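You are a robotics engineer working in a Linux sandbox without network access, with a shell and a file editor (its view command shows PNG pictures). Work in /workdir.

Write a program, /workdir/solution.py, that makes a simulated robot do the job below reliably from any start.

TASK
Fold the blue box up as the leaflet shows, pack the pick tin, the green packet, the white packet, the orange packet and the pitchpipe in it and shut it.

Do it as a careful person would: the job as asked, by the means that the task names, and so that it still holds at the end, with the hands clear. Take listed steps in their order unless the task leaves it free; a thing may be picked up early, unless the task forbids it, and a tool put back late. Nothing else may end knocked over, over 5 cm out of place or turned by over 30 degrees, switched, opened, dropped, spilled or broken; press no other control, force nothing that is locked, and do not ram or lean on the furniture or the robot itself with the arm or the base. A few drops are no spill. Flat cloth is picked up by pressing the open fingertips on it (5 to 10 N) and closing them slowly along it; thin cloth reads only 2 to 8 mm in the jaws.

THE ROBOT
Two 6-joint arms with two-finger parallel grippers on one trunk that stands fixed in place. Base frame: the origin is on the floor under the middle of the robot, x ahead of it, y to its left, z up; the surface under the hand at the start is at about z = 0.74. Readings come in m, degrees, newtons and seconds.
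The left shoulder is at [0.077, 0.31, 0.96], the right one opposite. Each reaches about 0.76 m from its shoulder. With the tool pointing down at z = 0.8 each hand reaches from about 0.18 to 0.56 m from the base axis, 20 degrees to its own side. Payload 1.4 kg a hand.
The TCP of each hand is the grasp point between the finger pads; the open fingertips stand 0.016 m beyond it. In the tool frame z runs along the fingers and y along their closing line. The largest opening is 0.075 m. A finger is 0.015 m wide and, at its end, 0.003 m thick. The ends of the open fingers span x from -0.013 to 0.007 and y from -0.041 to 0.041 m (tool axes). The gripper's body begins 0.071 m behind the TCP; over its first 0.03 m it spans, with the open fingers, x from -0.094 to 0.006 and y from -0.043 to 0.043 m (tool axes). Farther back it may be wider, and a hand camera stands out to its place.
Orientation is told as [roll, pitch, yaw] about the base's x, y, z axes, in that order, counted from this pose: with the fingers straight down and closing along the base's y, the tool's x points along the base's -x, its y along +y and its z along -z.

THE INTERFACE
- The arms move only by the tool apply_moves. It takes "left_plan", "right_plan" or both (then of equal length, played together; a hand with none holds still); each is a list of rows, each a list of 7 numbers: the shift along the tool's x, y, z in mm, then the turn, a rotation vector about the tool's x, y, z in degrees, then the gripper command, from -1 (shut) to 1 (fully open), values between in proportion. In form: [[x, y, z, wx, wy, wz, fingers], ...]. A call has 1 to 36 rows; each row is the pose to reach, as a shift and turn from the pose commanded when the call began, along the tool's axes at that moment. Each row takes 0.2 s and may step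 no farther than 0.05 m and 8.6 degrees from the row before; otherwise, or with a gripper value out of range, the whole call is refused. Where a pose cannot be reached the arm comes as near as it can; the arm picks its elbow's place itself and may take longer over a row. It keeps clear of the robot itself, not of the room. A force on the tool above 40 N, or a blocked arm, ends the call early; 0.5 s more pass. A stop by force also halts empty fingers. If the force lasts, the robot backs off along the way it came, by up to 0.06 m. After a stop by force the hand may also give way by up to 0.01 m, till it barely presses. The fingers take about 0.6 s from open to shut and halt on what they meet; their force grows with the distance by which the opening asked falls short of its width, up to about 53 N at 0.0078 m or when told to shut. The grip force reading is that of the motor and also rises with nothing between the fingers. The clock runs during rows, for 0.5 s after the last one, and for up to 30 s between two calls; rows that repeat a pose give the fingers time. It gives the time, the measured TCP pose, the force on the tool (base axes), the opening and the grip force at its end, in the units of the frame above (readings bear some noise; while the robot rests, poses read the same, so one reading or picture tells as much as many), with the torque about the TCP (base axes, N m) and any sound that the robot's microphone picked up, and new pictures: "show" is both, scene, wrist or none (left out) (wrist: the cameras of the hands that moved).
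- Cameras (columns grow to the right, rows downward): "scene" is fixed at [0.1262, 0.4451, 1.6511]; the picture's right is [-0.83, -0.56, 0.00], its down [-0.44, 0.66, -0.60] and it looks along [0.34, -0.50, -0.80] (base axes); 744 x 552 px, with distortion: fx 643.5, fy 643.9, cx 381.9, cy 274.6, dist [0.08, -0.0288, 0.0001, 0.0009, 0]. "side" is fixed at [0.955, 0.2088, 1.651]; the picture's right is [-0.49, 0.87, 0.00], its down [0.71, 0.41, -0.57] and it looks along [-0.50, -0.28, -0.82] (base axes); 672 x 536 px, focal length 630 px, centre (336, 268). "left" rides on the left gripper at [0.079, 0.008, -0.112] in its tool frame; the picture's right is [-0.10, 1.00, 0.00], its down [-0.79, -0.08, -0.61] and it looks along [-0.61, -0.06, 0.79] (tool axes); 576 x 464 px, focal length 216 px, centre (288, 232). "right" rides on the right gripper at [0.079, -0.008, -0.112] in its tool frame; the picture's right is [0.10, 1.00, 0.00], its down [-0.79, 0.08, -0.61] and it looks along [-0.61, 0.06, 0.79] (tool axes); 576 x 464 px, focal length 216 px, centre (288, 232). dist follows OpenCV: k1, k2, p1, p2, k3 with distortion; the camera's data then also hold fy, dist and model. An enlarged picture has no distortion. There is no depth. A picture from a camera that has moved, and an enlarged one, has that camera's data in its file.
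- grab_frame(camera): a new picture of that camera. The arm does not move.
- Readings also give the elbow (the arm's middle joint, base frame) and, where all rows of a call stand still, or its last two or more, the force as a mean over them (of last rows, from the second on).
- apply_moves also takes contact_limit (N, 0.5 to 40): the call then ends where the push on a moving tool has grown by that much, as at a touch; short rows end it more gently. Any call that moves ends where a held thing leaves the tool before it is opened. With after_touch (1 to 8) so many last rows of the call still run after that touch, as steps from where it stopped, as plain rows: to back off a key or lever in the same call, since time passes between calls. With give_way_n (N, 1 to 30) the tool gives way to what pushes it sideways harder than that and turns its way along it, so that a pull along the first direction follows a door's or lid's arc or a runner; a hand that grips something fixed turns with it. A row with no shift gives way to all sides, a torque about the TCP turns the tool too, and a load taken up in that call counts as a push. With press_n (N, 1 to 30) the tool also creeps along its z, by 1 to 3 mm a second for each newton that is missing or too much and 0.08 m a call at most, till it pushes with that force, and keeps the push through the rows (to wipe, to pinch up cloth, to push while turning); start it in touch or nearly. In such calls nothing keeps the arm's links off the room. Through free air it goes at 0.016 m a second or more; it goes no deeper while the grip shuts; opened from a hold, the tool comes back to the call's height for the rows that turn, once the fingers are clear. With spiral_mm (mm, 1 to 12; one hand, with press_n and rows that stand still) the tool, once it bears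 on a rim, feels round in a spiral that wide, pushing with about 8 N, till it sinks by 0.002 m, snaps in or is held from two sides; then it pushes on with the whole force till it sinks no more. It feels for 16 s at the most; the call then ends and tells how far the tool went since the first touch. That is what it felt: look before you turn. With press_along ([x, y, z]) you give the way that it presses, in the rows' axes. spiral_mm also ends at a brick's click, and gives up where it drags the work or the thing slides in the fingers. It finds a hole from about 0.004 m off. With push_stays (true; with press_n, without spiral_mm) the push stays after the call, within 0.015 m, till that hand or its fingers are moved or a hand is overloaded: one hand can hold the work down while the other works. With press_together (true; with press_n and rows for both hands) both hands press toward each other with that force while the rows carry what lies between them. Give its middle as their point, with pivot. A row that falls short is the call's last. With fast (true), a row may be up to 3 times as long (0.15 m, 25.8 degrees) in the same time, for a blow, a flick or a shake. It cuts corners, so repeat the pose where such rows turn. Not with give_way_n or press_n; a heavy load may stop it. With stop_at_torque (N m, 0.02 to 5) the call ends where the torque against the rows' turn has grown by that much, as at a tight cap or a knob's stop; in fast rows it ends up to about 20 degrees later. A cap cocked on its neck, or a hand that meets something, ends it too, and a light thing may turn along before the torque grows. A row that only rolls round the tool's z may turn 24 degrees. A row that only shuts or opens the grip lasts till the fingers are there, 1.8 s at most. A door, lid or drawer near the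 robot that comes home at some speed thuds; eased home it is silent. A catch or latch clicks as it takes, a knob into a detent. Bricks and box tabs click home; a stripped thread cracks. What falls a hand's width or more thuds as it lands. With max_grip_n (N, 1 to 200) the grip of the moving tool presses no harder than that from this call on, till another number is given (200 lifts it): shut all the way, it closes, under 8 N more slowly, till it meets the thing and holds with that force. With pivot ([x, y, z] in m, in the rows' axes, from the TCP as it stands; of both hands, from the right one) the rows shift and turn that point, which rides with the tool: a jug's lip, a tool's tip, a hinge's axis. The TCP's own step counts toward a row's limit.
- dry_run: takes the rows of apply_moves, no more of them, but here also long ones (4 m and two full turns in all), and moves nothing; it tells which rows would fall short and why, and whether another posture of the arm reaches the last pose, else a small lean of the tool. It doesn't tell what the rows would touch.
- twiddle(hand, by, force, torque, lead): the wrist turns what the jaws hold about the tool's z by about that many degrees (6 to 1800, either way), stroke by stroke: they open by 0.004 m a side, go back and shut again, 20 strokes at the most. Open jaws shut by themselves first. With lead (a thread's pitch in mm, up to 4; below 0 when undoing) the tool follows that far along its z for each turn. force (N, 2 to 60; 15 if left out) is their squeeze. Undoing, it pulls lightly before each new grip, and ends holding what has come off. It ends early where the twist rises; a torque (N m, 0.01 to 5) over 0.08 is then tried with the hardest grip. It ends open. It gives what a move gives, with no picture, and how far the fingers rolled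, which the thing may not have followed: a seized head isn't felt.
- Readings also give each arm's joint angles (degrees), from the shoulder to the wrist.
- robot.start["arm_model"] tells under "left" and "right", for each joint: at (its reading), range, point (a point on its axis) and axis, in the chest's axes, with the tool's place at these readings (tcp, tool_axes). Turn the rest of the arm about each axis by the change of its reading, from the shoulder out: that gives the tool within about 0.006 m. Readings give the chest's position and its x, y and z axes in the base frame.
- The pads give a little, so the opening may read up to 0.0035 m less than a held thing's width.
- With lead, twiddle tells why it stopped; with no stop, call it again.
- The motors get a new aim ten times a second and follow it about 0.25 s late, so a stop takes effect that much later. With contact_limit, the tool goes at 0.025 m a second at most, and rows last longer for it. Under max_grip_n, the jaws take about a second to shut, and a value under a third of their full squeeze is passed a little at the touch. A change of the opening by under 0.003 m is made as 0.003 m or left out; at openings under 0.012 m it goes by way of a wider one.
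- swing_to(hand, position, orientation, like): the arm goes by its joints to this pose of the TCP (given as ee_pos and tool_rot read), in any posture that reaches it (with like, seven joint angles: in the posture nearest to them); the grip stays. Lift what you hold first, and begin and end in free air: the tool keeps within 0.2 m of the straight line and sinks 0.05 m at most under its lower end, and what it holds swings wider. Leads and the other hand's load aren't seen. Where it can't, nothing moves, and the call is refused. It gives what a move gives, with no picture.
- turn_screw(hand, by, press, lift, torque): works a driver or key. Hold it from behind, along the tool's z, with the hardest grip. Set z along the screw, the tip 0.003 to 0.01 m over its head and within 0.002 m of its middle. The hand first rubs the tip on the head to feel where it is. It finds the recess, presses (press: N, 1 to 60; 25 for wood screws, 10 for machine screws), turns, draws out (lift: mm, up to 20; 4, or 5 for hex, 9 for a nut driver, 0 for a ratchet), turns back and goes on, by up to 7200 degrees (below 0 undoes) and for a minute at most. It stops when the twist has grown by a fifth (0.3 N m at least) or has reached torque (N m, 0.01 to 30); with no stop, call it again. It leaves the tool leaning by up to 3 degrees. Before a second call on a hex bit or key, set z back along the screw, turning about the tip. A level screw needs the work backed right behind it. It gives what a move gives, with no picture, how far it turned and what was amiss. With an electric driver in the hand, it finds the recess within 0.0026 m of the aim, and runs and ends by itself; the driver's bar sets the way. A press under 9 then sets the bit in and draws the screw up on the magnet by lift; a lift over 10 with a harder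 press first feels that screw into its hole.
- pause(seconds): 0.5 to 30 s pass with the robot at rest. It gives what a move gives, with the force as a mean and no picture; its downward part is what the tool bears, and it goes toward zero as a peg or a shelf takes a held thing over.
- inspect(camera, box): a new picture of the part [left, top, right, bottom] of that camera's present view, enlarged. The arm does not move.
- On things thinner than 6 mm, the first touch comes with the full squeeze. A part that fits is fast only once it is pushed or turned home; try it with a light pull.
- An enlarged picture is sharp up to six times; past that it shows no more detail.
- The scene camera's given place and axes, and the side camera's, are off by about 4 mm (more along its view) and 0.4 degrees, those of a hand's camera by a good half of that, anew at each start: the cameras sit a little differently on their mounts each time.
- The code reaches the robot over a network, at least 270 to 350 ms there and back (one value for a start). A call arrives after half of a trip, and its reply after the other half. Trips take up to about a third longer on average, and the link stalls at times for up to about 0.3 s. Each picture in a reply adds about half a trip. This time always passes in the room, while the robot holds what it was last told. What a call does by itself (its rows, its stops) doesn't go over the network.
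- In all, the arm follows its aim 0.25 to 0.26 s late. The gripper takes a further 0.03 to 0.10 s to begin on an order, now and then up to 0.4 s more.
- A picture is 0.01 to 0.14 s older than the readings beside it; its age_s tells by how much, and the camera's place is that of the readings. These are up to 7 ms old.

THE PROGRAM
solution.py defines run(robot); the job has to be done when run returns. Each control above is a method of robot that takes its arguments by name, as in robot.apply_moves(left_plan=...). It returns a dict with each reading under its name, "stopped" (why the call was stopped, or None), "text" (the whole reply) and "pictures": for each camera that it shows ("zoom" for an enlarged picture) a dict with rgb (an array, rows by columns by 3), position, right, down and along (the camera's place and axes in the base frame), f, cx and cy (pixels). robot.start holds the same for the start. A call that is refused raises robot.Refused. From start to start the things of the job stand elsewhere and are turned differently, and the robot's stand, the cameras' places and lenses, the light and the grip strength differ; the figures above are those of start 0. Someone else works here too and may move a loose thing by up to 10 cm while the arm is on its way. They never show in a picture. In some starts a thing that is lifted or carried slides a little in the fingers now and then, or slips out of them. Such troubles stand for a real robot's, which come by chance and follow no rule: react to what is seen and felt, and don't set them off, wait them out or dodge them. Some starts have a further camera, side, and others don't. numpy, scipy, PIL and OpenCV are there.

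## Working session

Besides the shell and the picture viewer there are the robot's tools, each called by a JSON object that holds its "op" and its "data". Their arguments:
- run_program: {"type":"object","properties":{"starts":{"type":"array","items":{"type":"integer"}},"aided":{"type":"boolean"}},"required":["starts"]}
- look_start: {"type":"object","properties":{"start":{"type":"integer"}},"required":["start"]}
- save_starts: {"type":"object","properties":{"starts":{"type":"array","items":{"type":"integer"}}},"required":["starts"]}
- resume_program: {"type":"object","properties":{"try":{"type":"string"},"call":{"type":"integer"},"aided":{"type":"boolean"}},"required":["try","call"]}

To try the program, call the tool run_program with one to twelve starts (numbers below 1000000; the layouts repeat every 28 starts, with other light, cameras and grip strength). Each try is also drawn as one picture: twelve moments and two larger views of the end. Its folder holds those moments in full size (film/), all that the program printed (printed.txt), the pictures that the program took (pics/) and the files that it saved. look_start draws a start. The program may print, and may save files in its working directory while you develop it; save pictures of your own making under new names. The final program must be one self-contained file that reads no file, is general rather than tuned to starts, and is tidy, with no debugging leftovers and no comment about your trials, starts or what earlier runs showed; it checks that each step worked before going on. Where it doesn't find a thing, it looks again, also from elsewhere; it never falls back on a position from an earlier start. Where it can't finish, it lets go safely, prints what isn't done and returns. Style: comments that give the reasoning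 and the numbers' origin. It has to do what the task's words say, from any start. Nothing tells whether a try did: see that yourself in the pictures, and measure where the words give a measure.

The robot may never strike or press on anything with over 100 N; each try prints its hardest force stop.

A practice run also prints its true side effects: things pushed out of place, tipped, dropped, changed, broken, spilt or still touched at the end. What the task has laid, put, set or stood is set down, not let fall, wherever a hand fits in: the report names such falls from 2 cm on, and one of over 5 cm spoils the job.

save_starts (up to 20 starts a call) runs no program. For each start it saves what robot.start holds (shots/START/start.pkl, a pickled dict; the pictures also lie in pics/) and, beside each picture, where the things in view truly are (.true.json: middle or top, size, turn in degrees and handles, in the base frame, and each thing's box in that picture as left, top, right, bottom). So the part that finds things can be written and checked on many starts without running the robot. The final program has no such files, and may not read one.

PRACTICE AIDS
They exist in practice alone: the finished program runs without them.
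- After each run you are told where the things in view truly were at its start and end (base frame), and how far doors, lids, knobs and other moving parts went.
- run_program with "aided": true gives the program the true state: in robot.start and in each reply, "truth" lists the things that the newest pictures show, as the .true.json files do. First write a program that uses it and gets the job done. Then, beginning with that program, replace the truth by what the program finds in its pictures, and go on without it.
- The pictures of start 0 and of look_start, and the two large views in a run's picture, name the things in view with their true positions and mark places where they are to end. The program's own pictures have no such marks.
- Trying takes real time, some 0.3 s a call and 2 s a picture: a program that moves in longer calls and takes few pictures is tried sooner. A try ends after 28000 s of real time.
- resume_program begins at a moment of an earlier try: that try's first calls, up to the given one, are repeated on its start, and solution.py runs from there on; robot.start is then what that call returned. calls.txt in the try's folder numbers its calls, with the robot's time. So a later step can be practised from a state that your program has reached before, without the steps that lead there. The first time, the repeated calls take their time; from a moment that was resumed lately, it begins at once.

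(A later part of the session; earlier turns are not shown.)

```bash
cd /workdir; ls; wc -l src/*.py; cat src/90_dev.py; cat exp/x1.py
```

```text
__pycache__
b.sh
dev.sh
exp
last.sh
old
pics
runs
shots
solution.py
src
start0
tools
v
   159 src/10_geom.py
   152 src/20_box.py
   440 src/30_vision.py
   231 src/40_hands.py
   442 src/50_place.py
   423 src/60_job.py
   115 src/90_dev.py
  1962 total


# ---- dev only
import pickle,time,os,sys,glob,traceback
np.set_printoptions(suppress=True,linewidth=200,precision=1); cv2.setNumThreads(1)
STOP=None; CHEAT=False; ZOOM=True
TRUE={'left side':'left side','right side':'right side','left front ear':'left front ear','right front ear':'right front ear','left back ear':'left back ear','right back ear':'right back ear','front wall':'front','wall top':'top','inner wall':'inner','back wall':'back','lid':'lid','lid flap':'flap','left lid wing':'left wing','right lid wing':'right wing'}
def ab(n): return ''.join(w[0] for w in n.split()) if ' ' in n else n
def caller():
    f=sys._getframe(2); skip=('go','play','travel','travel_alone','approach','<lambda>','hold','bear','grip','dplay','dlook','g','look','attempt','views','view','<listcomp>')
    while f.f_code.co_name in skip: f=f.f_back
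    return f'{f.f_code.co_name}:{f.f_lineno}'
class Tap:
    def __init__(s,robot): s.r=robot; s.start=dict(robot.start); s.Refused=robot.Refused; s.n=0; s.seen={}; s.truth={}; s.pics=[]; s.job=None; s.take(robot.start)
    def take(s,r):
        ch=''
        for t in r.get('truth',[]):
            s.truth[t['name']]=t
            if 'now' in t and t['name'][9:] in TRUE:
                k=TRUE[t['name'][9:]]
                if abs(t['now']-s.seen.get(k,0))>=1.5: ch+=f" {ab(k)}:{t['now']:.0f}"; s.seen[k]=t['now']
        return ch
    def box(s):
        b=s.truth.get('blue box'); return b and on_table(*b['centre'][:2],b['yaw']+90)
    def __getattr__(s,k):
        f=getattr(s.r,k)
        def g(**kw):
            r=f(**kw); s.n+=1; ch=s.take(r); J=s.job
            if k=='grab_frame': s.pics.append((kw['camera'],{**J.hands.reply,**r}))
            elif k=='apply_moves' and J.box is not None:
                o=''; H=J.hands; H.reply=r; B=J.box.frame
                for h in HANDS:
                    p=(inverse(B)@H.tip(h))[:3,3]*1000
                    if p[2]<125 and (h+'_plan' in kw or ch): o+=f" {h[0]}({p[0]:.0f},{p[1]:.0f},{p[2]:.0f})w{H.width(h):.0f}F{tuple(int(round(x)) for x in B[:3,:3].T@r[h+'_ft_force'])}".replace(', ',',')
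                if s.box() is not None:
                    b=s.truth['blue box']; c=apply(inverse(B),b['centre'])*1000-s.bias; o+=f" box({c[0]:.0f},{c[1]:.0f},{c[2]:.0f}){wrap(b['yaw']+90-heading(B)):.0f}/{b.get('tilt')}"
                x=' '.join(l[:100] for l in r['text'].split('\n') if 'heard' in l or 'stopped' in l or 'reach' in l)
                LOG.write(f"{s.n} {caller()}{o}{ch} {x}\n"); LOG.flush()
            return r
        return g
    bias=np.zeros(3)
def small(r):
    r=dict(r); r['pictures']={c:{**p,'rgb':cv2.imencode('.png',np.asarray(p['rgb']))[1]} for c,p in r['pictures'].items()}; r.pop('arm_model',0); return r
def dump(J,tag,**more):
    T=J.hands.robot; T.k=getattr(T,'_k',0) if '_k' in T.__dict__ else 0; T._k=T.k+1
    pickle.dump(dict(tag=tag,pics=[(c,small(r)) for c,r in T.pics],mount=J.eyes.errors,cov=J.eyes.covariance,offset=J.hands.offset,truth=dict(T.truth),seen=dict(T.seen),model=MODEL,**more),open(f'look{T.n:03d}.pkl','wb')); T.pics=[]
class DevJob(Job):
    def look(s,step_back=False):
        T=s.hands.robot; T.pics=[]; prior=(s.box.frame,dict(s.box.angles)); doubts=dict(s.doubts); tag=caller(); t0=time.process_time(); views=[]
        ok=False; v0=s.eyes.views
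        def keep(h):
            views[:]=v0(h); return list(views)
        s.eyes.views=keep
        try: r=super().look(step_back); ok=True; return r
        finally:
            s.eyes.views=v0; views=views if ok else []
            o=f'{T.n} LOOK {tag} {len(T.pics)}p {time.process_time()-t0:.1f}s {"/".join(str(int(x)) for x in agreement(views,s.box)) if views else "FAILED"}'
            if T.box() is not None:
                e=inverse(s.box.frame)@T.box(); o+=f' e({e[0,3]*1000-T.bias[0]:.0f},{e[1,3]*1000-T.bias[1]:.0f}){heading(e):.1f}'
            o+=''.join(f' {ab(k)}:{s.angle(k):.0f}'+(f'({T.seen.get(k,0):.0f})' if T.truth else '') for k in PANELS if k in doubts or (T.truth and abs(s.angle(k)-T.seen.get(k,0))>6))
            LOG.write(o+'\n'); LOG.flush(); dump(s,tag,prior=prior,doubts=doubts,result=(s.box.frame,dict(s.box.angles)))
            if CHEAT and T.truth: s.box=s.box.folded({k:T.seen[k] for k in doubts if k in T.seen})
    def has_moved(s,thing,views):
        a=s.places[thing]; r=super().has_moved(thing,views)
        if s.places[thing] is not a: LOG.write(f'>> refound {gap(a,s.places[thing])[0]*1000:.0f}{s.errors([thing])}\n')
        return r
    def errors(s,things):
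        T=s.hands.robot; o=''
        for th in things:
            t=T.truth.get(th.name); f=s.places.get(th)
            if f is None: o+=f' {th.name[:5]}:--'
            elif t: e=(np.array(t['centre'])-f[:3,3]-s.box.frame[:3,:3]@T.bias/1000)*1000; o+=f" {th.name[:5]}:({e[0]:.0f},{e[1]:.0f}){0 if th.round else wrap(heading(f)-t['yaw'],180):.0f}"
        return o
    def locate(s,thing,hand):
        T=s.hands.robot; T.pics=[]; tag=caller(); old=s.places.get(thing)
        try: super().locate(thing,hand)
        finally:
            LOG.write(f"{T.n} LOCATE {tag} {len(T.pics)}p{s.errors([thing])} moved {0 if old is None or thing not in s.places else gap(old,s.places[thing])[0]*1000:.0f}\n"); dump(s,tag,thing=thing.name,old=old,table=s.table,result=(s.box.frame,dict(s.box.angles)))
    def survey(s):
        T=s.hands.robot
        try: super().survey()
        finally:
            if T.box() is not None and s.box: e=inverse(s.box.frame)@T.box(); T.bias=np.r_[e[:2,3]*1000,0]
            LOG.write(f'SURVEY table {s.table[:2,3]*1000} {heading(s.table):.1f} box {s.box.frame[:2,3]*1000} {heading(s.box.frame):.0f} bias {T.bias[:2]}{s.errors(THINGS)} off {s.hands.offset} m {[s.eyes.errors[h][:3] for h in HANDS]}\n'.replace('array',''))
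    def tour(s):
        v=super().tour(); dump(s,'survey',table=s.table,result=(s.box.frame,{})); return v
def state(J):
    T=J.hands.robot
    return dict(aim=J.hands.aim,opening=J.hands.opening,errors=J.eyes.errors,cov=J.eyes.covariance,fixed=J.eyes.fixed,table=J.table,box=(J.box.frame,J.box.angles),station=J.station,doubts=J.doubts,
        places={t.name:f for t,f in J.places.items()},packed=[t.name for t in J.packed],seen=T.seen,truth=T.truth,bias=T.bias,n=T.n,model=MODEL,clock=J.hands.reply['clock'],ee=J.hands.reply['right_ee_pos'])
def run(robot):
    global LOG,MODEL
    LOG=open('log.txt','w'); T=Tap(robot); first=0; S=None
    if robot.start['clock']>1:
        for f in sorted(glob.glob('/workdir/runs/*/state_*.pkl'))[::-1]:
            if abs(float(f.split('_')[-1][:-4])-robot.start['clock'])<0.35:
                S=pickle.load(open(f,'rb'))
                if np.abs(np.array(S['ee'])-robot.start['right_ee_pos']).max()<.003: break
                S=None
        T.start.update({k:v for k,v in S['model'].items() if k not in T.start}); T.start.setdefault('pictures',{})
    MODEL={k:T.start[k] for k in('arm_model','chest position','chest axes')}
    J=T.job=DevJob(T)
    if S:
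        H=J.hands; H.aim,H.opening=S['aim'],S['opening']; J.eyes.errors,J.eyes.covariance,J.eyes.fixed=S['errors'],S['cov'],S['fixed']; H.offset={h:J.eyes.errors[h,'joints'] for h in HANDS}; J.table,J.station,J.doubts=S['table'],S['station'],S['doubts']; J.box=Box(*S['box'])
        N={t.name:t for t in THINGS}; J.places={N[k]:f for k,f in S['places'].items()}; J.packed={N[k] for k in S['packed']}; T.seen,T.truth,T.bias,T.n=S['seen'],S['truth'],S['bias'],S['n']; first=S['next']
    say=lambda *a:(LOG.write('>> '+' '.join(map(str,a))+'\n'),LOG.flush())
    globals()['print']=say; t0=time.time(); res='done'
    for k,step in list(enumerate(J.steps()))[first:]:
        try: step()
        except Trouble as e: res=f'NOT DONE {step.__name__}: {e}'; say(res); J.let_go(); break
        except Exception: res='CRASH '+step.__name__; say(res,traceback.format_exc()); break
        say('END',step.__name__,'call',T.n,f"t={J.hands.reply['clock']:.0f} real={time.time()-t0:.0f} cpu={time.process_time():.0f}")
        pickle.dump({**state(J),'next':k+1},open(f"state_{T.n}_{J.hands.reply['clock']:.2f}.pkl",'wb'))
        if step.__name__==STOP: break
    sys.stdout.write(res+'\n')
def note(s,tag,h='right'):
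    H=s.hands; B=s.box.frame; t=inverse(B)@H.tip(h); w=H.width(h); T=H.robot
    a,b=[apply(t,[0,k*w/2*MM,0])*1000 for k in (1,-1)]
    c=T.box(); c=inverse(B)@c
    sys.stdout.write(f"{tag} {a} {b} w{w:.1f} g{H.reply[h+'_gripper_force']:.0f} F{np.round(B[:3,:3].T@H.reply[h+'_ft_force'])} box{c[:2,3]*1000-T.bias[:2]} {({ab(k):round(v) for k,v in T.seen.items() if abs(v)>1})}\n".replace('  ',' ').replace('[ ','['))
def exp(s):
    s.approach(right=Tip((0,-20,70),(-5,0)))
    for lean in ((0,0),(-15,0),(-30,0),(-5,-27),(-18,-16)):
        s.go(right=[Tip((0,-20,14),lean)]); o=''
        for z in (5,2,-2,-7,-13):
            s.go(step=8,dwell=.2,right=[Tip((0,-20,z),lean)]); p=apply(inverse(s.box.frame),s.hands.tip('right')[:3,3])*1000
            o+=f" {z}:{p[2]:.1f}/{s.hands.reply['right_ft_force'][2]:.0f}"
        sys.stdout.write(f'{lean}{o}\n'); s.go(right=[Tip((0,-20,14),lean)])
    s.go(right=[Tip((0,-20,60),(-5,0))])
    for panel,edge,out,yaw,lean in (('right side',(0,-133.2),(0,-1),0,(-15,0)),('right side',(0,-133.2),(0,-1),0,(0,0)),('inner',(-173.7,-47),(-1,0),90,(0,0))):
        out=np.array(out)
        def tip(rock, width, z=CARD, beyond=0):
            place = edge + out * (beyond - width * math.cos(math.radians(rock)))
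            return Tip((*place, z), lean - rock * out, yaw, width, -int(np.sign(rot_z(yaw)[:2, 1] @ out)))
        s.approach(right=tip(0,72,70,5)); s.go(right=[tip(-3.5,72,15,5)]); note(s,panel)
        s.go(step=8,right=[tip(-3.5,72,5,5),tip(-3.5,72,beyond=5).pressing(12)]); note(s,'press')
        for rock,width,beyond in ((-3.5, 68, 1), (-2.5, 65, -1), (1, 62, -2), (4, 59, -2), (8, 56, -2)):
            s.go(step=8,dwell=.2,right=[tip(rock,width,beyond=beyond).pressing(15)]); note(s,f'{rock} {width}')
        s.go(right=[tip(8,56,8).but(width=72),tip(0,72,70)])
DevJob.exp=exp; DevJob.steps=lambda s:[s.exp]*20; STOP='exp'
```

```bash
cd /workdir; cat src/60_job.py
```

```text
# --------------------------------------------------------------------------- the job

# Card springs back: a crease that is held for 3 s comes to rest at about 0.58 of the angle at
# which it was held. So each one is folded well beyond where it is to stay.
DWELL = 3.0


def behind(panel, angles, x, y, lean, force=0.0, yaw=0.0):
    """Shut fingers that just touch a panel's outer face, with their ends over its point (x, y)."""
    t = panel_poses(angles)[panel]
    tip = Tip(on_panel(panel, angles, x, y, 0), lean, yaw)
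    face = apply(inverse(t) @ tip.pose(np.eye(4)), np.vstack([FINE_FACE, FINE_FACE * [1, -1, 1]]) * MM)
    depth = face[inside(PANELS[panel].outline, face[:, :2]), 2].max() / MM
    return tip.but(place=tip.place - t[:3, 2] * depth, push=force * t[:3, 2])


class Job(Workplace):
    """The leaflet's steps. Places are in mm in the box's frame; the right hand does most work."""

    def lay_out(self):
        """Put the blank where both hands reach all of it, with its lid away from the robot."""
        self.station = on_table(0.425, self.lane())
        self.settle(2.0)

    def lane(self):
        """The y at which the box is worked: between the table's middle, where there is most room,
        and 0.08 m to the right, where both hands reach best."""
        return (apply(self.table, [0.19, 0.355, 0])[1] - 0.08) / 2

    def prise(self, panel, edge, out, yaw, lean=(0, 0)):
        """Raise a flat panel by some 15 degrees, enough for a finger to get under it.

        One fingertip stands on the card within the crease and the other just beyond the free
        edge. The hand rocks inward over the inner one while the jaws close. That one slides
        toward the crease, and its friction keeps the other against the edge, which clings to it."""
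        out = np.array(out)

        def tip(rock, width, z=CARD, beyond=0):
            place = edge + out * (beyond - width * math.cos(math.radians(rock)))
            return Tip((*place, z), lean - rock * out, yaw, width, -int(np.sign(rot_z(yaw)[:2, 1] @ out)))

        self.approach(right=tip(0, 72, 70, 5))
        self.expect({panel: (14, 0, 40)})
        self.go(right=[tip(-3.5, 72, 15, 5)])
        self.go(step=8, right=[tip(-3.5, 72, 5, 5), tip(-3.5, 72, beyond=5).pressing(18)])
        self.go(step=8, dwell=2, right=[tip(rock, width, beyond=beyond).pressing(22) for rock, width, beyond in (
            (-3.5, 68, 1), (-2.5, 65, -1), (1, 62, -2), (7, 59, -2), (14, 56, -3), (22, 53, -4), (30, 50, -4))])
        self.go(right=[tip(30, 50, 8).but(width=72), tip(15, 72, 70)])

    def hold(self, hand, tip, force):
        """Press the box down with a hand that is over the place."""
        self.go(**{hand: [tip.shifted(0, 0, 15)]})
        self.go(step=8, **{hand: [tip, tip.pressing(force)]})

    def fold_up(self, panel, x, edge, nod, furthest, enough):
        """Fold a side or a wing, whose free edge lies at y = ±edge, until it rests at `enough`."""
        hand = panel.split()[0]

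        def attempt():
            self.until(f'prise up the {panel}', lambda: self.angle(panel) > 8,
                       lambda: self.prise(panel, (x, SIGN[hand] * edge), (0, SIGN[hand]), 0, (min(nod, -15), 0)))
            self.sweep(panel, hand, x, edge, nod, furthest)

        self.until(f'fold the {panel}', lambda: self.angle(panel) > enough, attempt)

    def sweep(self, panel, hand, x, edge, nod, furthest):
        """One hand presses the card to the table, and the other takes the raised panel over.

        The card's edge clings to a finger's flank and won't slide along it, so the tip follows an
        arc that keeps the edge 10 mm up the flank. The crease's resistance grows with its angle."""
        s, helper = SIGN[hand], OTHER[hand]

        def tip(angle):
            lean = np.interp(angle, (45, 85, 135, 160), (26, 23, 12, 10))
            below = 10 * math.sin(math.radians(min(90, lean + angle)))
            touch = behind(panel, {panel: angle}, x, s * (edge - below), (nod, s * lean), angle / 16)
            return touch.but(place=np.maximum(touch.place, (-np.inf, -np.inf, 4)))

        now = self.angle(panel)
        entry, holder = tip(now).shifted(0, s * 12, 0), Tip((x, -s * 12, CARD), (nod - 4, -s * 27))
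        self.approach(**{hand: entry.shifted(0, s * 10, 75), helper: holder.shifted(0, 0, 80)})
        self.expect({panel: (0.58 * furthest, 0, 120)})
        self.go(step=15, **{helper: [holder.shifted(0, 0, 35), holder, holder.pressing(22)],
                            hand: [entry.shifted(0, s * 5, 25)]})
        self.go(step=8, dwell=DWELL, **{hand: [entry, *map(tip, np.arange(now, furthest, 18)), tip(furthest)]})
        self.go(step=15, **{hand: [tip(furthest - 25).shifted(0, 0, 3), tip(furthest - 50).shifted(0, 0, 8),
                                   tip(80).shifted(0, s * 8, 20), tip(80).shifted(0, s * 20, 55)]})
        self.go(step=15, **{helper: [holder, holder.shifted(0, 0, 30), holder.shifted(0, 0, 85)]})

    # ---- 2: the sides

    def raise_sides(self):
        for side in HANDS:  # at 140 degrees their ears meet the flat end walls
            self.fold_up(side + ' side', 0, 133.2, 0, 140, 62)

    # ---- 3: the ears

    def turn_ears(self):
        for side, (end, e) in itertools.product(HANDS, (('front', -1), ('back', 1))):
            panel = f'{side} {end} ear'
            self.until(f'fold the {panel} in', lambda: self.angle(panel) > 72,
                       lambda: self.turn_ear(panel, side, e))

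    def turn_ear(self, panel, hand, e):
        """Take an ear round its crease (e: -1 in front, 1 behind) and squeeze it against its side,
        while the other hand holds the floor down. The finger starts low and leans out, so that it
        tips the ear's end up; else that end digs into the floor."""
        s, helper = SIGN[hand], OTHER[hand]

        def tip(angle, z, lean, force=0.0, radius=44 if e < 0 else 41):
            c, n = math.cos(math.radians(angle)), math.sin(math.radians(angle))
            nod = 16 if e > 0 else np.clip(8 + angle / 3, 5, 26)
            return Tip((e * (68 + radius * c), s * (89 - radius * n), z), (-nod, s * lean),
                       push=(-e * force * n, -s * force * c, 0))

        first, holder = tip(-22, 9, 30, radius=50), Tip((-35 if e < 0 else 0, -s * 28, CARD), (-5, -s * 26))
        self.approach(**{hand: first.shifted(0, s * 15, 60), helper: holder.shifted(0, 0, 70)})
        self.expect({panel: (88, 0, 120), hand + ' side': (72, 50, 95)})
        self.hold(helper, holder, 22)
        self.go(**{hand: [first]})
        self.go(step=10, dwell=DWELL, **{hand: [
            tip(0, 9, 30), tip(20, 10, 30, 1.5), tip(40, 12, 30, 3), tip(60, 19, 24, 4),
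            tip(80, 27, 16, 4), tip(100, 32, 8, 4), tip(118, 23, 0, 4), tip(135, 14, -2, 5, 38)]})
        self.go(step=15, **{hand: [tip(115, 12, 0), tip(90, 11, 8), tip(65, 11, 12), tip(45, 12, 15),
                                   tip(45, 75, 15)]})
        self.go(**{helper: [holder.shifted(0, 0, 20), holder.shifted(0, 0, 70)]})

    # ---- 4 and 5: the front wall, and the inner wall rolled over it

    def build_front(self):
        def rolled():
            return self.angle('front') > 80  # it stays so only while the inner wall holds it

        def attempt():
            if rolled():
                self.box = self.box.folded({'top': 80, 'inner': 98})
            else:
                self.until('prise up the inner wall',
                           lambda: sum(map(self.angle, ('front', 'top', 'inner'))) > 6,
                           lambda: self.prise('inner', (-173.7, -47), (-1, 0), 90))
            self.roll_front(rolled())

        self.hands.clicks = 0
        self.until('lock the front wall', lambda: rolled() and self.hands.clicks >= 2, attempt)
        self.box = self.box.folded({'top': 80, 'inner': 98})

    def roll_front(self, rolled):
        """The left hand pinches the left side upright and presses the box down."""
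        slope = 90 - self.angle('left side')
        slant = Tip((5, 87.5, 3), (-8, slope), 0, 34)
        pinch = Tip((5, 86.5, 3), (-8, 0))
        above = slant.shifted(0, 65 * math.tan(math.radians(slope)), 65)
        self.approach(left=above, right=self.wall_presser(-45).shifted(0, 0, 30) if rolled else
                      self.lifting(0, 10, -14).shifted(-10, 0, 85))
        self.go(left=[slant.shifted(0, 2, 10)])
        self.go(step=8, dwell=0.4, left=[pinch.but(width=16), pinch.but(width=10).pressing(14),
                                         pinch.pressing(14)])
        if not rolled:
            self.roll_inner_wall()
        # The tabs click home when the wall's top is pressed over them.
        for y in (-45, -15):
            if self.hands.clicks < 2:
                top = self.wall_presser(y)
                self.go(right=[top.shifted(0, 0, 25), top.shifted(0, 0, 7)])
                self.go(step=8, dwell=DWELL, right=[top.pressing(16)])
                self.go(right=[top.shifted(0, 0, 10), top.shifted(0, 0, 25)])
        self.go(left=[pinch.but(width=30).shifted(0, 0, z) for z in (1, 70)])

    @staticmethod
    def wall_presser(y):
        return Tip((-65.5, y, 50), (-5, -22), 30)

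    @staticmethod
    def lifting(front, curl, nod, along=0.0):
        """A finger with the inner wall's edge 9 mm up its flank, where the edge clings while the
        finger pushes `along` the card. The strip's creases give in about the ratio of their levers."""
        edge = on_panel('inner', {'front': front, 'top': 0.3 * curl, 'inner': 0.7 * curl}, -173.7, -45, 0)
        place = edge + rot_vec((0, nod, 0)) @ [-4, 0, -9]
        push = rot_vec((0, front + curl, 0)) @ [along, 0, 2 * (front > 0)]
        return Tip(np.maximum(place, (-np.inf, -np.inf, 2)), (nod, 0), 90, push=push)

    def roll_inner_wall(self):
        """One finger carries the inner wall up and over, which brings the front wall after it. The
        jaws open meanwhile, so that the other finger comes down outside the front wall."""
        def carried(front, curl, nod, width, force, at=158):
            top = max(curl / 3, curl - 80)
            place = on_panel('inner', {'front': front, 'top': top, 'inner': curl - top}, -at, -45, 2.5)
            a = math.radians(front + curl)
            return Tip(place, (nod, -8), 90, width, -1, (force * math.sin(a), 0, min(0, force * math.cos(a))))

        def squeezed(z, width):  # the outer pad stays on the front wall's face
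            return Tip((-73.5, -45, z), (0, -8), 90, width, 1)

        front, curl = self.angle('front'), self.angle('top') + self.angle('inner')
        entry = self.lifting(front, curl, -14)
        way = [self.lifting(front, curl, -14, 4)]
        way += [self.lifting(f, max(c, curl), nod, along) for f, c, nod, along in
                ((6, 20, -14, 5), (15, 27, -17, 4), (28, 32, -20, 2), (42, 36, -20, 0)) if f > front + 4]
        self.expect({'front': (90, 0, 100), 'top': (80, 80, 80), 'inner': (98, 0, 110),
                     **{h + ' side': (90, 60, 95) for h in HANDS}})
        self.go(right=[entry.shifted(-10, 0, 0)])
        self.go(step=7, right=way)
        self.go(step=10, right=[carried(60, 40, -20, 0, 2, 162), carried(78, 45, -20, 0, 3, 162),
                                carried(90, 55, -18, 0, 4, 160), carried(88, 75, -12, 25, 5)])
        self.go(step=8, right=[carried(86, 92, -8, 52, 7, 156), carried(85, 105, -5, 66, 8, 156),
                               carried(85, 118, -5, 66, 8, 156), carried(86, 135, -3, 52, 7),
                               carried(88, 155, 0, 30, 3, 160)])
        # Squeezed low down, the tabs scrape over the floor and snap into its slots.
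        self.go(step=6, right=[squeezed(20, 22), squeezed(8, 25)])
        try:
            for z, width in ((8, 21), (9, 17), (10, 13), (11, 9)):
                self.go(step=6, dwell=0.4, right=[squeezed(z, width)])
        except Slipped:
            pass  # the robot takes the snap for something leaving its jaws
        astride = Tip((-68.5, -45, 10), (0, -8), 90)
        self.go(dwell=0.4, right=[astride])
        self.go(right=[astride.but(width=40), astride.but(width=40).shifted(0, -10, 70)])

    # ---- 6 and 7: the back wall, the flap and the wings

    def crease_back(self):
        self.until('crease the back wall', lambda: self.angle('back') > 28 and self.angle('floor') < 8,
                   self.roll_tray)

    def roll_tray(self):
        """The back wall lies flat between the floor and the lid, out of any finger's reach. So the
        tray is taken by its right side and stood on that wall, which makes the same fold. It is
        then put down nearer to the robot, where the hands reach the lid."""
        def about_crease(tilt, back=0.0, lift=1.0):
            return pose((-back * MM, 0, lift * MM)) @ turn_about(PANELS['floor'].point, (0, 1, 0), tilt)

        tilt = self.angle('floor') if self.angle('floor') > 8 else 0.0
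        pinch = Tip((22, -86.5, 13), (-50, 0), carry=about_crease(tilt, lift=0))
        self.approach(right=pinch.but(width=30).shifted(0, 0, 70))
        self.go(right=[pinch.but(width=30).shifted(0, 0, 4)])
        self.go(step=8, dwell=0.4, right=[pinch.but(width=16), pinch.but(width=8), pinch])

        edge = apply(self.table, [0, 0.355, 0])[0]
        self.station = on_table(max(0.35, edge + 0.08), self.lane() - 0.005, -5)
        # Upright, the hand leans 40 degrees outward and reaches only to x = 0.32, so the tray slides
        # toward the robot as it rolls; its crease stays 25 mm or more within the table's edge.
        slide = (self.station[0, 3] + 0.0715 - max(0.31, edge + 0.025)) / MM
        self.box = Box(self.station, self.box.angles)
        self.expect({'floor': (0, 0, 60), 'back': (38, 0, 60)})

        def rolled(tilt, lift=1.0):
            return pinch.but(carry=about_crease(tilt, slide * max(0, tilt - 8) / 82, lift))

        self.go(step=20, right=[rolled(max(tilt, 8), 3)])
        self.go(step=15, turn=6, dwell=DWELL, right=[rolled(t) for t in (20, 30, 45, 60, 75, 90) if t > tilt])
        self.go(step=15, turn=6, right=[rolled(75), rolled(60, 2), rolled(45, 3), rolled(20, 3),
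                                        rolled(0, 2), rolled(0, 0)])
        free = pinch.but(width=24, carry=pose())
        self.go(right=[free, free.but(lean=(-35, 0)).shifted(0, 0, 20),
                       free.but(lean=(-20, 0)).shifted(0, 0, 70)])

    def fold_flap(self):
        def attempt():
            self.crease_back()
            self.fork_flap()

        self.until('fold the flap', lambda: self.angle('flap') > 40 and self.angle('back') < 20, attempt)

    def fork_flap(self):
        """The raised lid is taken between the open jaws, one finger behind the flap and one on the
        lid's face. They shut as they lay the lid back, which folds the flap and flattens the back
        wall again, so that the wings can be pressed against the table."""
        def fork(back, nod, width, inward=25, force=0, pull=0):
            a = math.radians(back)
            return Tip(on_panel('lid', {'back': back}, 251.5 - inward, -35, -CARD), (nod, -8), 90, width, 1,
                       (force * math.sin(a) - pull, 0, -force * math.cos(a)))

        def closing(back, nod, force=0):
            # The flap's end (38.4 mm from its crease) stays at the depth on the outer finger at
            # which it was caught, as it won't slide there.
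            slope = math.radians(back + nod)
            share = min(1, (depth - 25 * math.sin(slope)) / 38.4)
            return fork(back, nod, max(25, 38.4 * math.sqrt(1 - share ** 2) + 25 * math.cos(slope) - 4),
                        force=force, pull=4)

        holder = Tip((-25, 20, CARD), (-14, 0), -20, 60)
        self.approach(left=holder.shifted(0, 0, 80),
                      right=fork(self.angle('back'), -17, 72, 29).shifted(-12, 0, 45))
        self.hold('left', holder, 20)
        back = self.angle('back')
        depth = 63 * math.sin(math.radians(back - 17))
        self.expect({'back': (10, 0, 45), 'flap': (52, 0, 80)})
        self.go(right=[fork(back, -17, 72, 29)])
        self.go(step=8, right=[closing(back, -17)])
        self.go(step=8, right=[closing(0.7 * back + 3.6, -20, 1),
                               closing(0.4 * back + 7.2, -24, 2), closing(12, -31, 3)])
        self.go(step=8, dwell=DWELL, right=[fork(10, -28, 8, 8, 2)])
        self.go(step=15, right=[fork(11, -28, 50, 15), fork(22, -25, 50, 15),
                                fork(22, -25, 50, 15).shifted(-20, 0, 50)])
        self.go(left=[holder.shifted(0, 0, 20), holder.shifted(0, 0, 80)])

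    def fold_wings(self):
        for side in HANDS:
            self.fold_up(side + ' wing', 192, 120.3, -24, 160, 86)

    # ---- the things

    def pack(self):
        self.until('pack all five things', lambda: len(self.packed) == len(THINGS), self.pack_next, tries=20)

    def pack_next(self):
        """Pack the first thing that is still waiting, or lay it so that it can be."""
        for thing in (thing for thing in THINGS if thing not in self.packed):
            if thing not in self.places:
                self.locate(thing, 'right')
            try:
                if way := self.way_to_slot(thing, self.places[thing]):
                    self.carry(thing, *way)
                elif not self.bring_near(thing):
                    continue
            except Slipped:
                print(f'The {thing.name} slipped.')
                self.let_go()
                self.locate(thing, 'right')
            if self.in_box(thing, 4) and gap(self.places[thing], self.slot(thing))[0] < 0.014:
                self.packed.add(thing)
            return
        raise Trouble('no hand can get at the rest')

    def bring_near(self, thing):
        """Lay a thing beside the box, turned for its slot; failing that, take it half the way."""
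        def packable(goal):  # even if the thing ends a little off it
            return all(self.way_to_slot(thing, goal @ pose(0.01 * off, rot_z(10 * off[0])))
                       for off in np.array([(0, 0, 0), (1, 1, 0), (-1, -1, 0)]))

        here, outlines = self.places[thing], self.box.outlines()
        side = np.sign(apply(inverse(self.box.frame), here[:3, 3])[1])
        beside = apply(self.box.frame, [0.02, side * 0.18, 0])
        goals = (on_table(*spot[:2], thing.slot[2] + turn) for spot in self.free_spots(thing, outlines, beside)
                 for turn in (0, 180, 35, 215, -35, 145))
        halfway = (pose(spot, here[:3, :3]) for spot in self.free_spots(thing, outlines, (here[:3, 3] + beside) / 2))
        return self.shift_thing(thing, filter(packable, goals)) or self.shift_thing(thing, halfway)

    def slot(self, thing):
        x, y, _ = thing.slot
        return self.box.frame @ pose((x * MM, y * MM, CARD * MM))

    def way_to_slot(self, thing, frame):
        """How to take a thing from here to its slot, where the jaws close along y, or None."""
        turns = range(0, 360, 30) if thing.round else (thing.slot[2], thing.slot[2] + 180)
        turns = [turn for turn in turns if abs(wrap(heading(frame) + turn)) < 110]
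        for grip in self.grips(thing, frame, sorted(turns, key=lambda t: abs(wrap(heading(frame) + t))),
                               [(-18, 0), (-26, 0)]):
            if lift := self.lift_for(thing, grip, self.slot(thing)):
                return grip, self.slot(thing), lift
        return None

    # ---- 8: the lid

    def shut(self):
        self.until('shut the lid', lambda: self.angle('lid') > 85 and self.angle('back') > 80, self.close_lid, 1)

    def close_lid(self):
        def hook(back, lid, flap, nod):
            return behind('flap', {'back': back, 'lid': lid, 'flap': flap}, 267.5, -30, (nod, -18), yaw=90)

        def straddle(lid, flap, nod, force=0, width=None, y=-15, out=22):
            poses = panel_poses({'back': 90, 'lid': lid, 'flap': flap})
            place = apply(poses['flap'], np.array([251.5 + out, y, -1]) * MM) / MM
            tip = Tip(place, (nod, -18), 90, 0, 1, force * poses['flap'][:3, 2])
            across, normal = -tip.pose(np.eye(4))[:3, 1], poses['lid'][:3, 2]
            on_lid = apply(poses['lid'], np.array([200, y, -1]) * MM) / MM
            return tip.but(width=width or (on_lid - place) @ normal / (across @ normal))

        def rear(lid, nod):
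            return Tip(on_panel('lid', {'back': 90, 'lid': lid}, 229.5, -15, 1), (nod, -18), 90, width, -1)

        flap = self.angle('flap')
        way = [hook(self.angle('back') + 2, 0, flap + 2, -24), hook(30, 8, flap + 6, -24),
               hook(50, 18, flap + 8, -24), hook(70, 25, 62, -24), hook(85, 30, 64, -26),
               hook(90, 42, 66, -30), hook(90, 52, 68, -32)]
        holder = Tip((-68, 55, 51), (-33, 40), -80)
        self.approach(left=holder.shifted(0, 0, 30), right=way[0].shifted(8, 0, 50))
        self.go(step=8, left=[holder, holder.pressing(10)],
                right=[way[0].shifted(12, 0, 20), way[0].shifted(8, 0, 0)])
        self.expect({'back': (90, 0, 95), 'lid': (55, 0, 95), 'flap': (58, 40, 80)})
        self.go(step=15, right=way)
        self.go(step=15, left=[holder, holder.shifted(-8, 8, 15), holder.shifted(-10, 70, 35)])
        self.go(step=8, right=[hook(90, 59, 70, -34)])
        self.look()

        anchor = Tip((87, 0, 0), (-9, 30), 0, 55, 1)
        self.go(left=[Tip((0, 150, 90), (-15, 35), -40, 30), Tip((105, 110, 80), (-6, 30), 0, 50),
                      anchor.shifted(15, 30, 60), anchor.shifted(10, 0, 20)])
        self.go(step=6, left=[anchor.shifted(1, 0, 8), anchor, anchor.pressing(15)])
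        width = straddle(65, 106, -33).width
        self.go(step=6, right=[straddle(58, 70, -33, 0, width, -25, 18)])
        self.go(step=6, right=[straddle(lid, flap, -33, force, width) for lid, flap, force in
                               ((61, 85, 1), (64, 98, 2), (65, 106, 3), (65, 106, 6), (65, 106, 9))])
        self.expect({'lid': (67, 50, 80), 'flap': (90, 60, 115)})
        self.look()
        self.go(step=6, right=[straddle(lid, 106, 32 - lid, 9) for lid in (70, 75, 79)])
        self.expect({'lid': (76, 50, 90), 'flap': (104, 60, 115)})
        self.look()
        self.go(step=15, left=[anchor.shifted(3, 0, 5), anchor.shifted(10, 10, 20),
                               anchor.shifted(15, 60, 60), Tip((100, 130, 90), (-10, 20), 0, 50)])
        self.go(step=6, right=[rear(80, -25), rear(81, -8)])
        self.go(step=6, dwell=DWELL, right=[rear(86, 0), rear(90, 0).pressing(8)])
        self.expect({'back': (88, 0, 95), 'lid': (92, 0, 95), 'flap': (88, 40, 100)})
        self.go(step=15, right=[rear(90, 0).shifted(0, 0, 10), rear(90, 0).shifted(0, -30, 80)])

    def steps(self):
        return [self.survey, self.lay_out, self.raise_sides, self.turn_ears, self.build_front,
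                self.crease_back, self.fold_flap, self.fold_wings, self.pack, self.shut, self.travel_alone]


def run(robot):
    job = Job(robot)
    for step in job.steps():
        try:
            step()
        except Trouble as trouble:
            print(f'Not done: {trouble}.')
            job.let_go()
            return
    print('The box is folded, packed and shut.')
```

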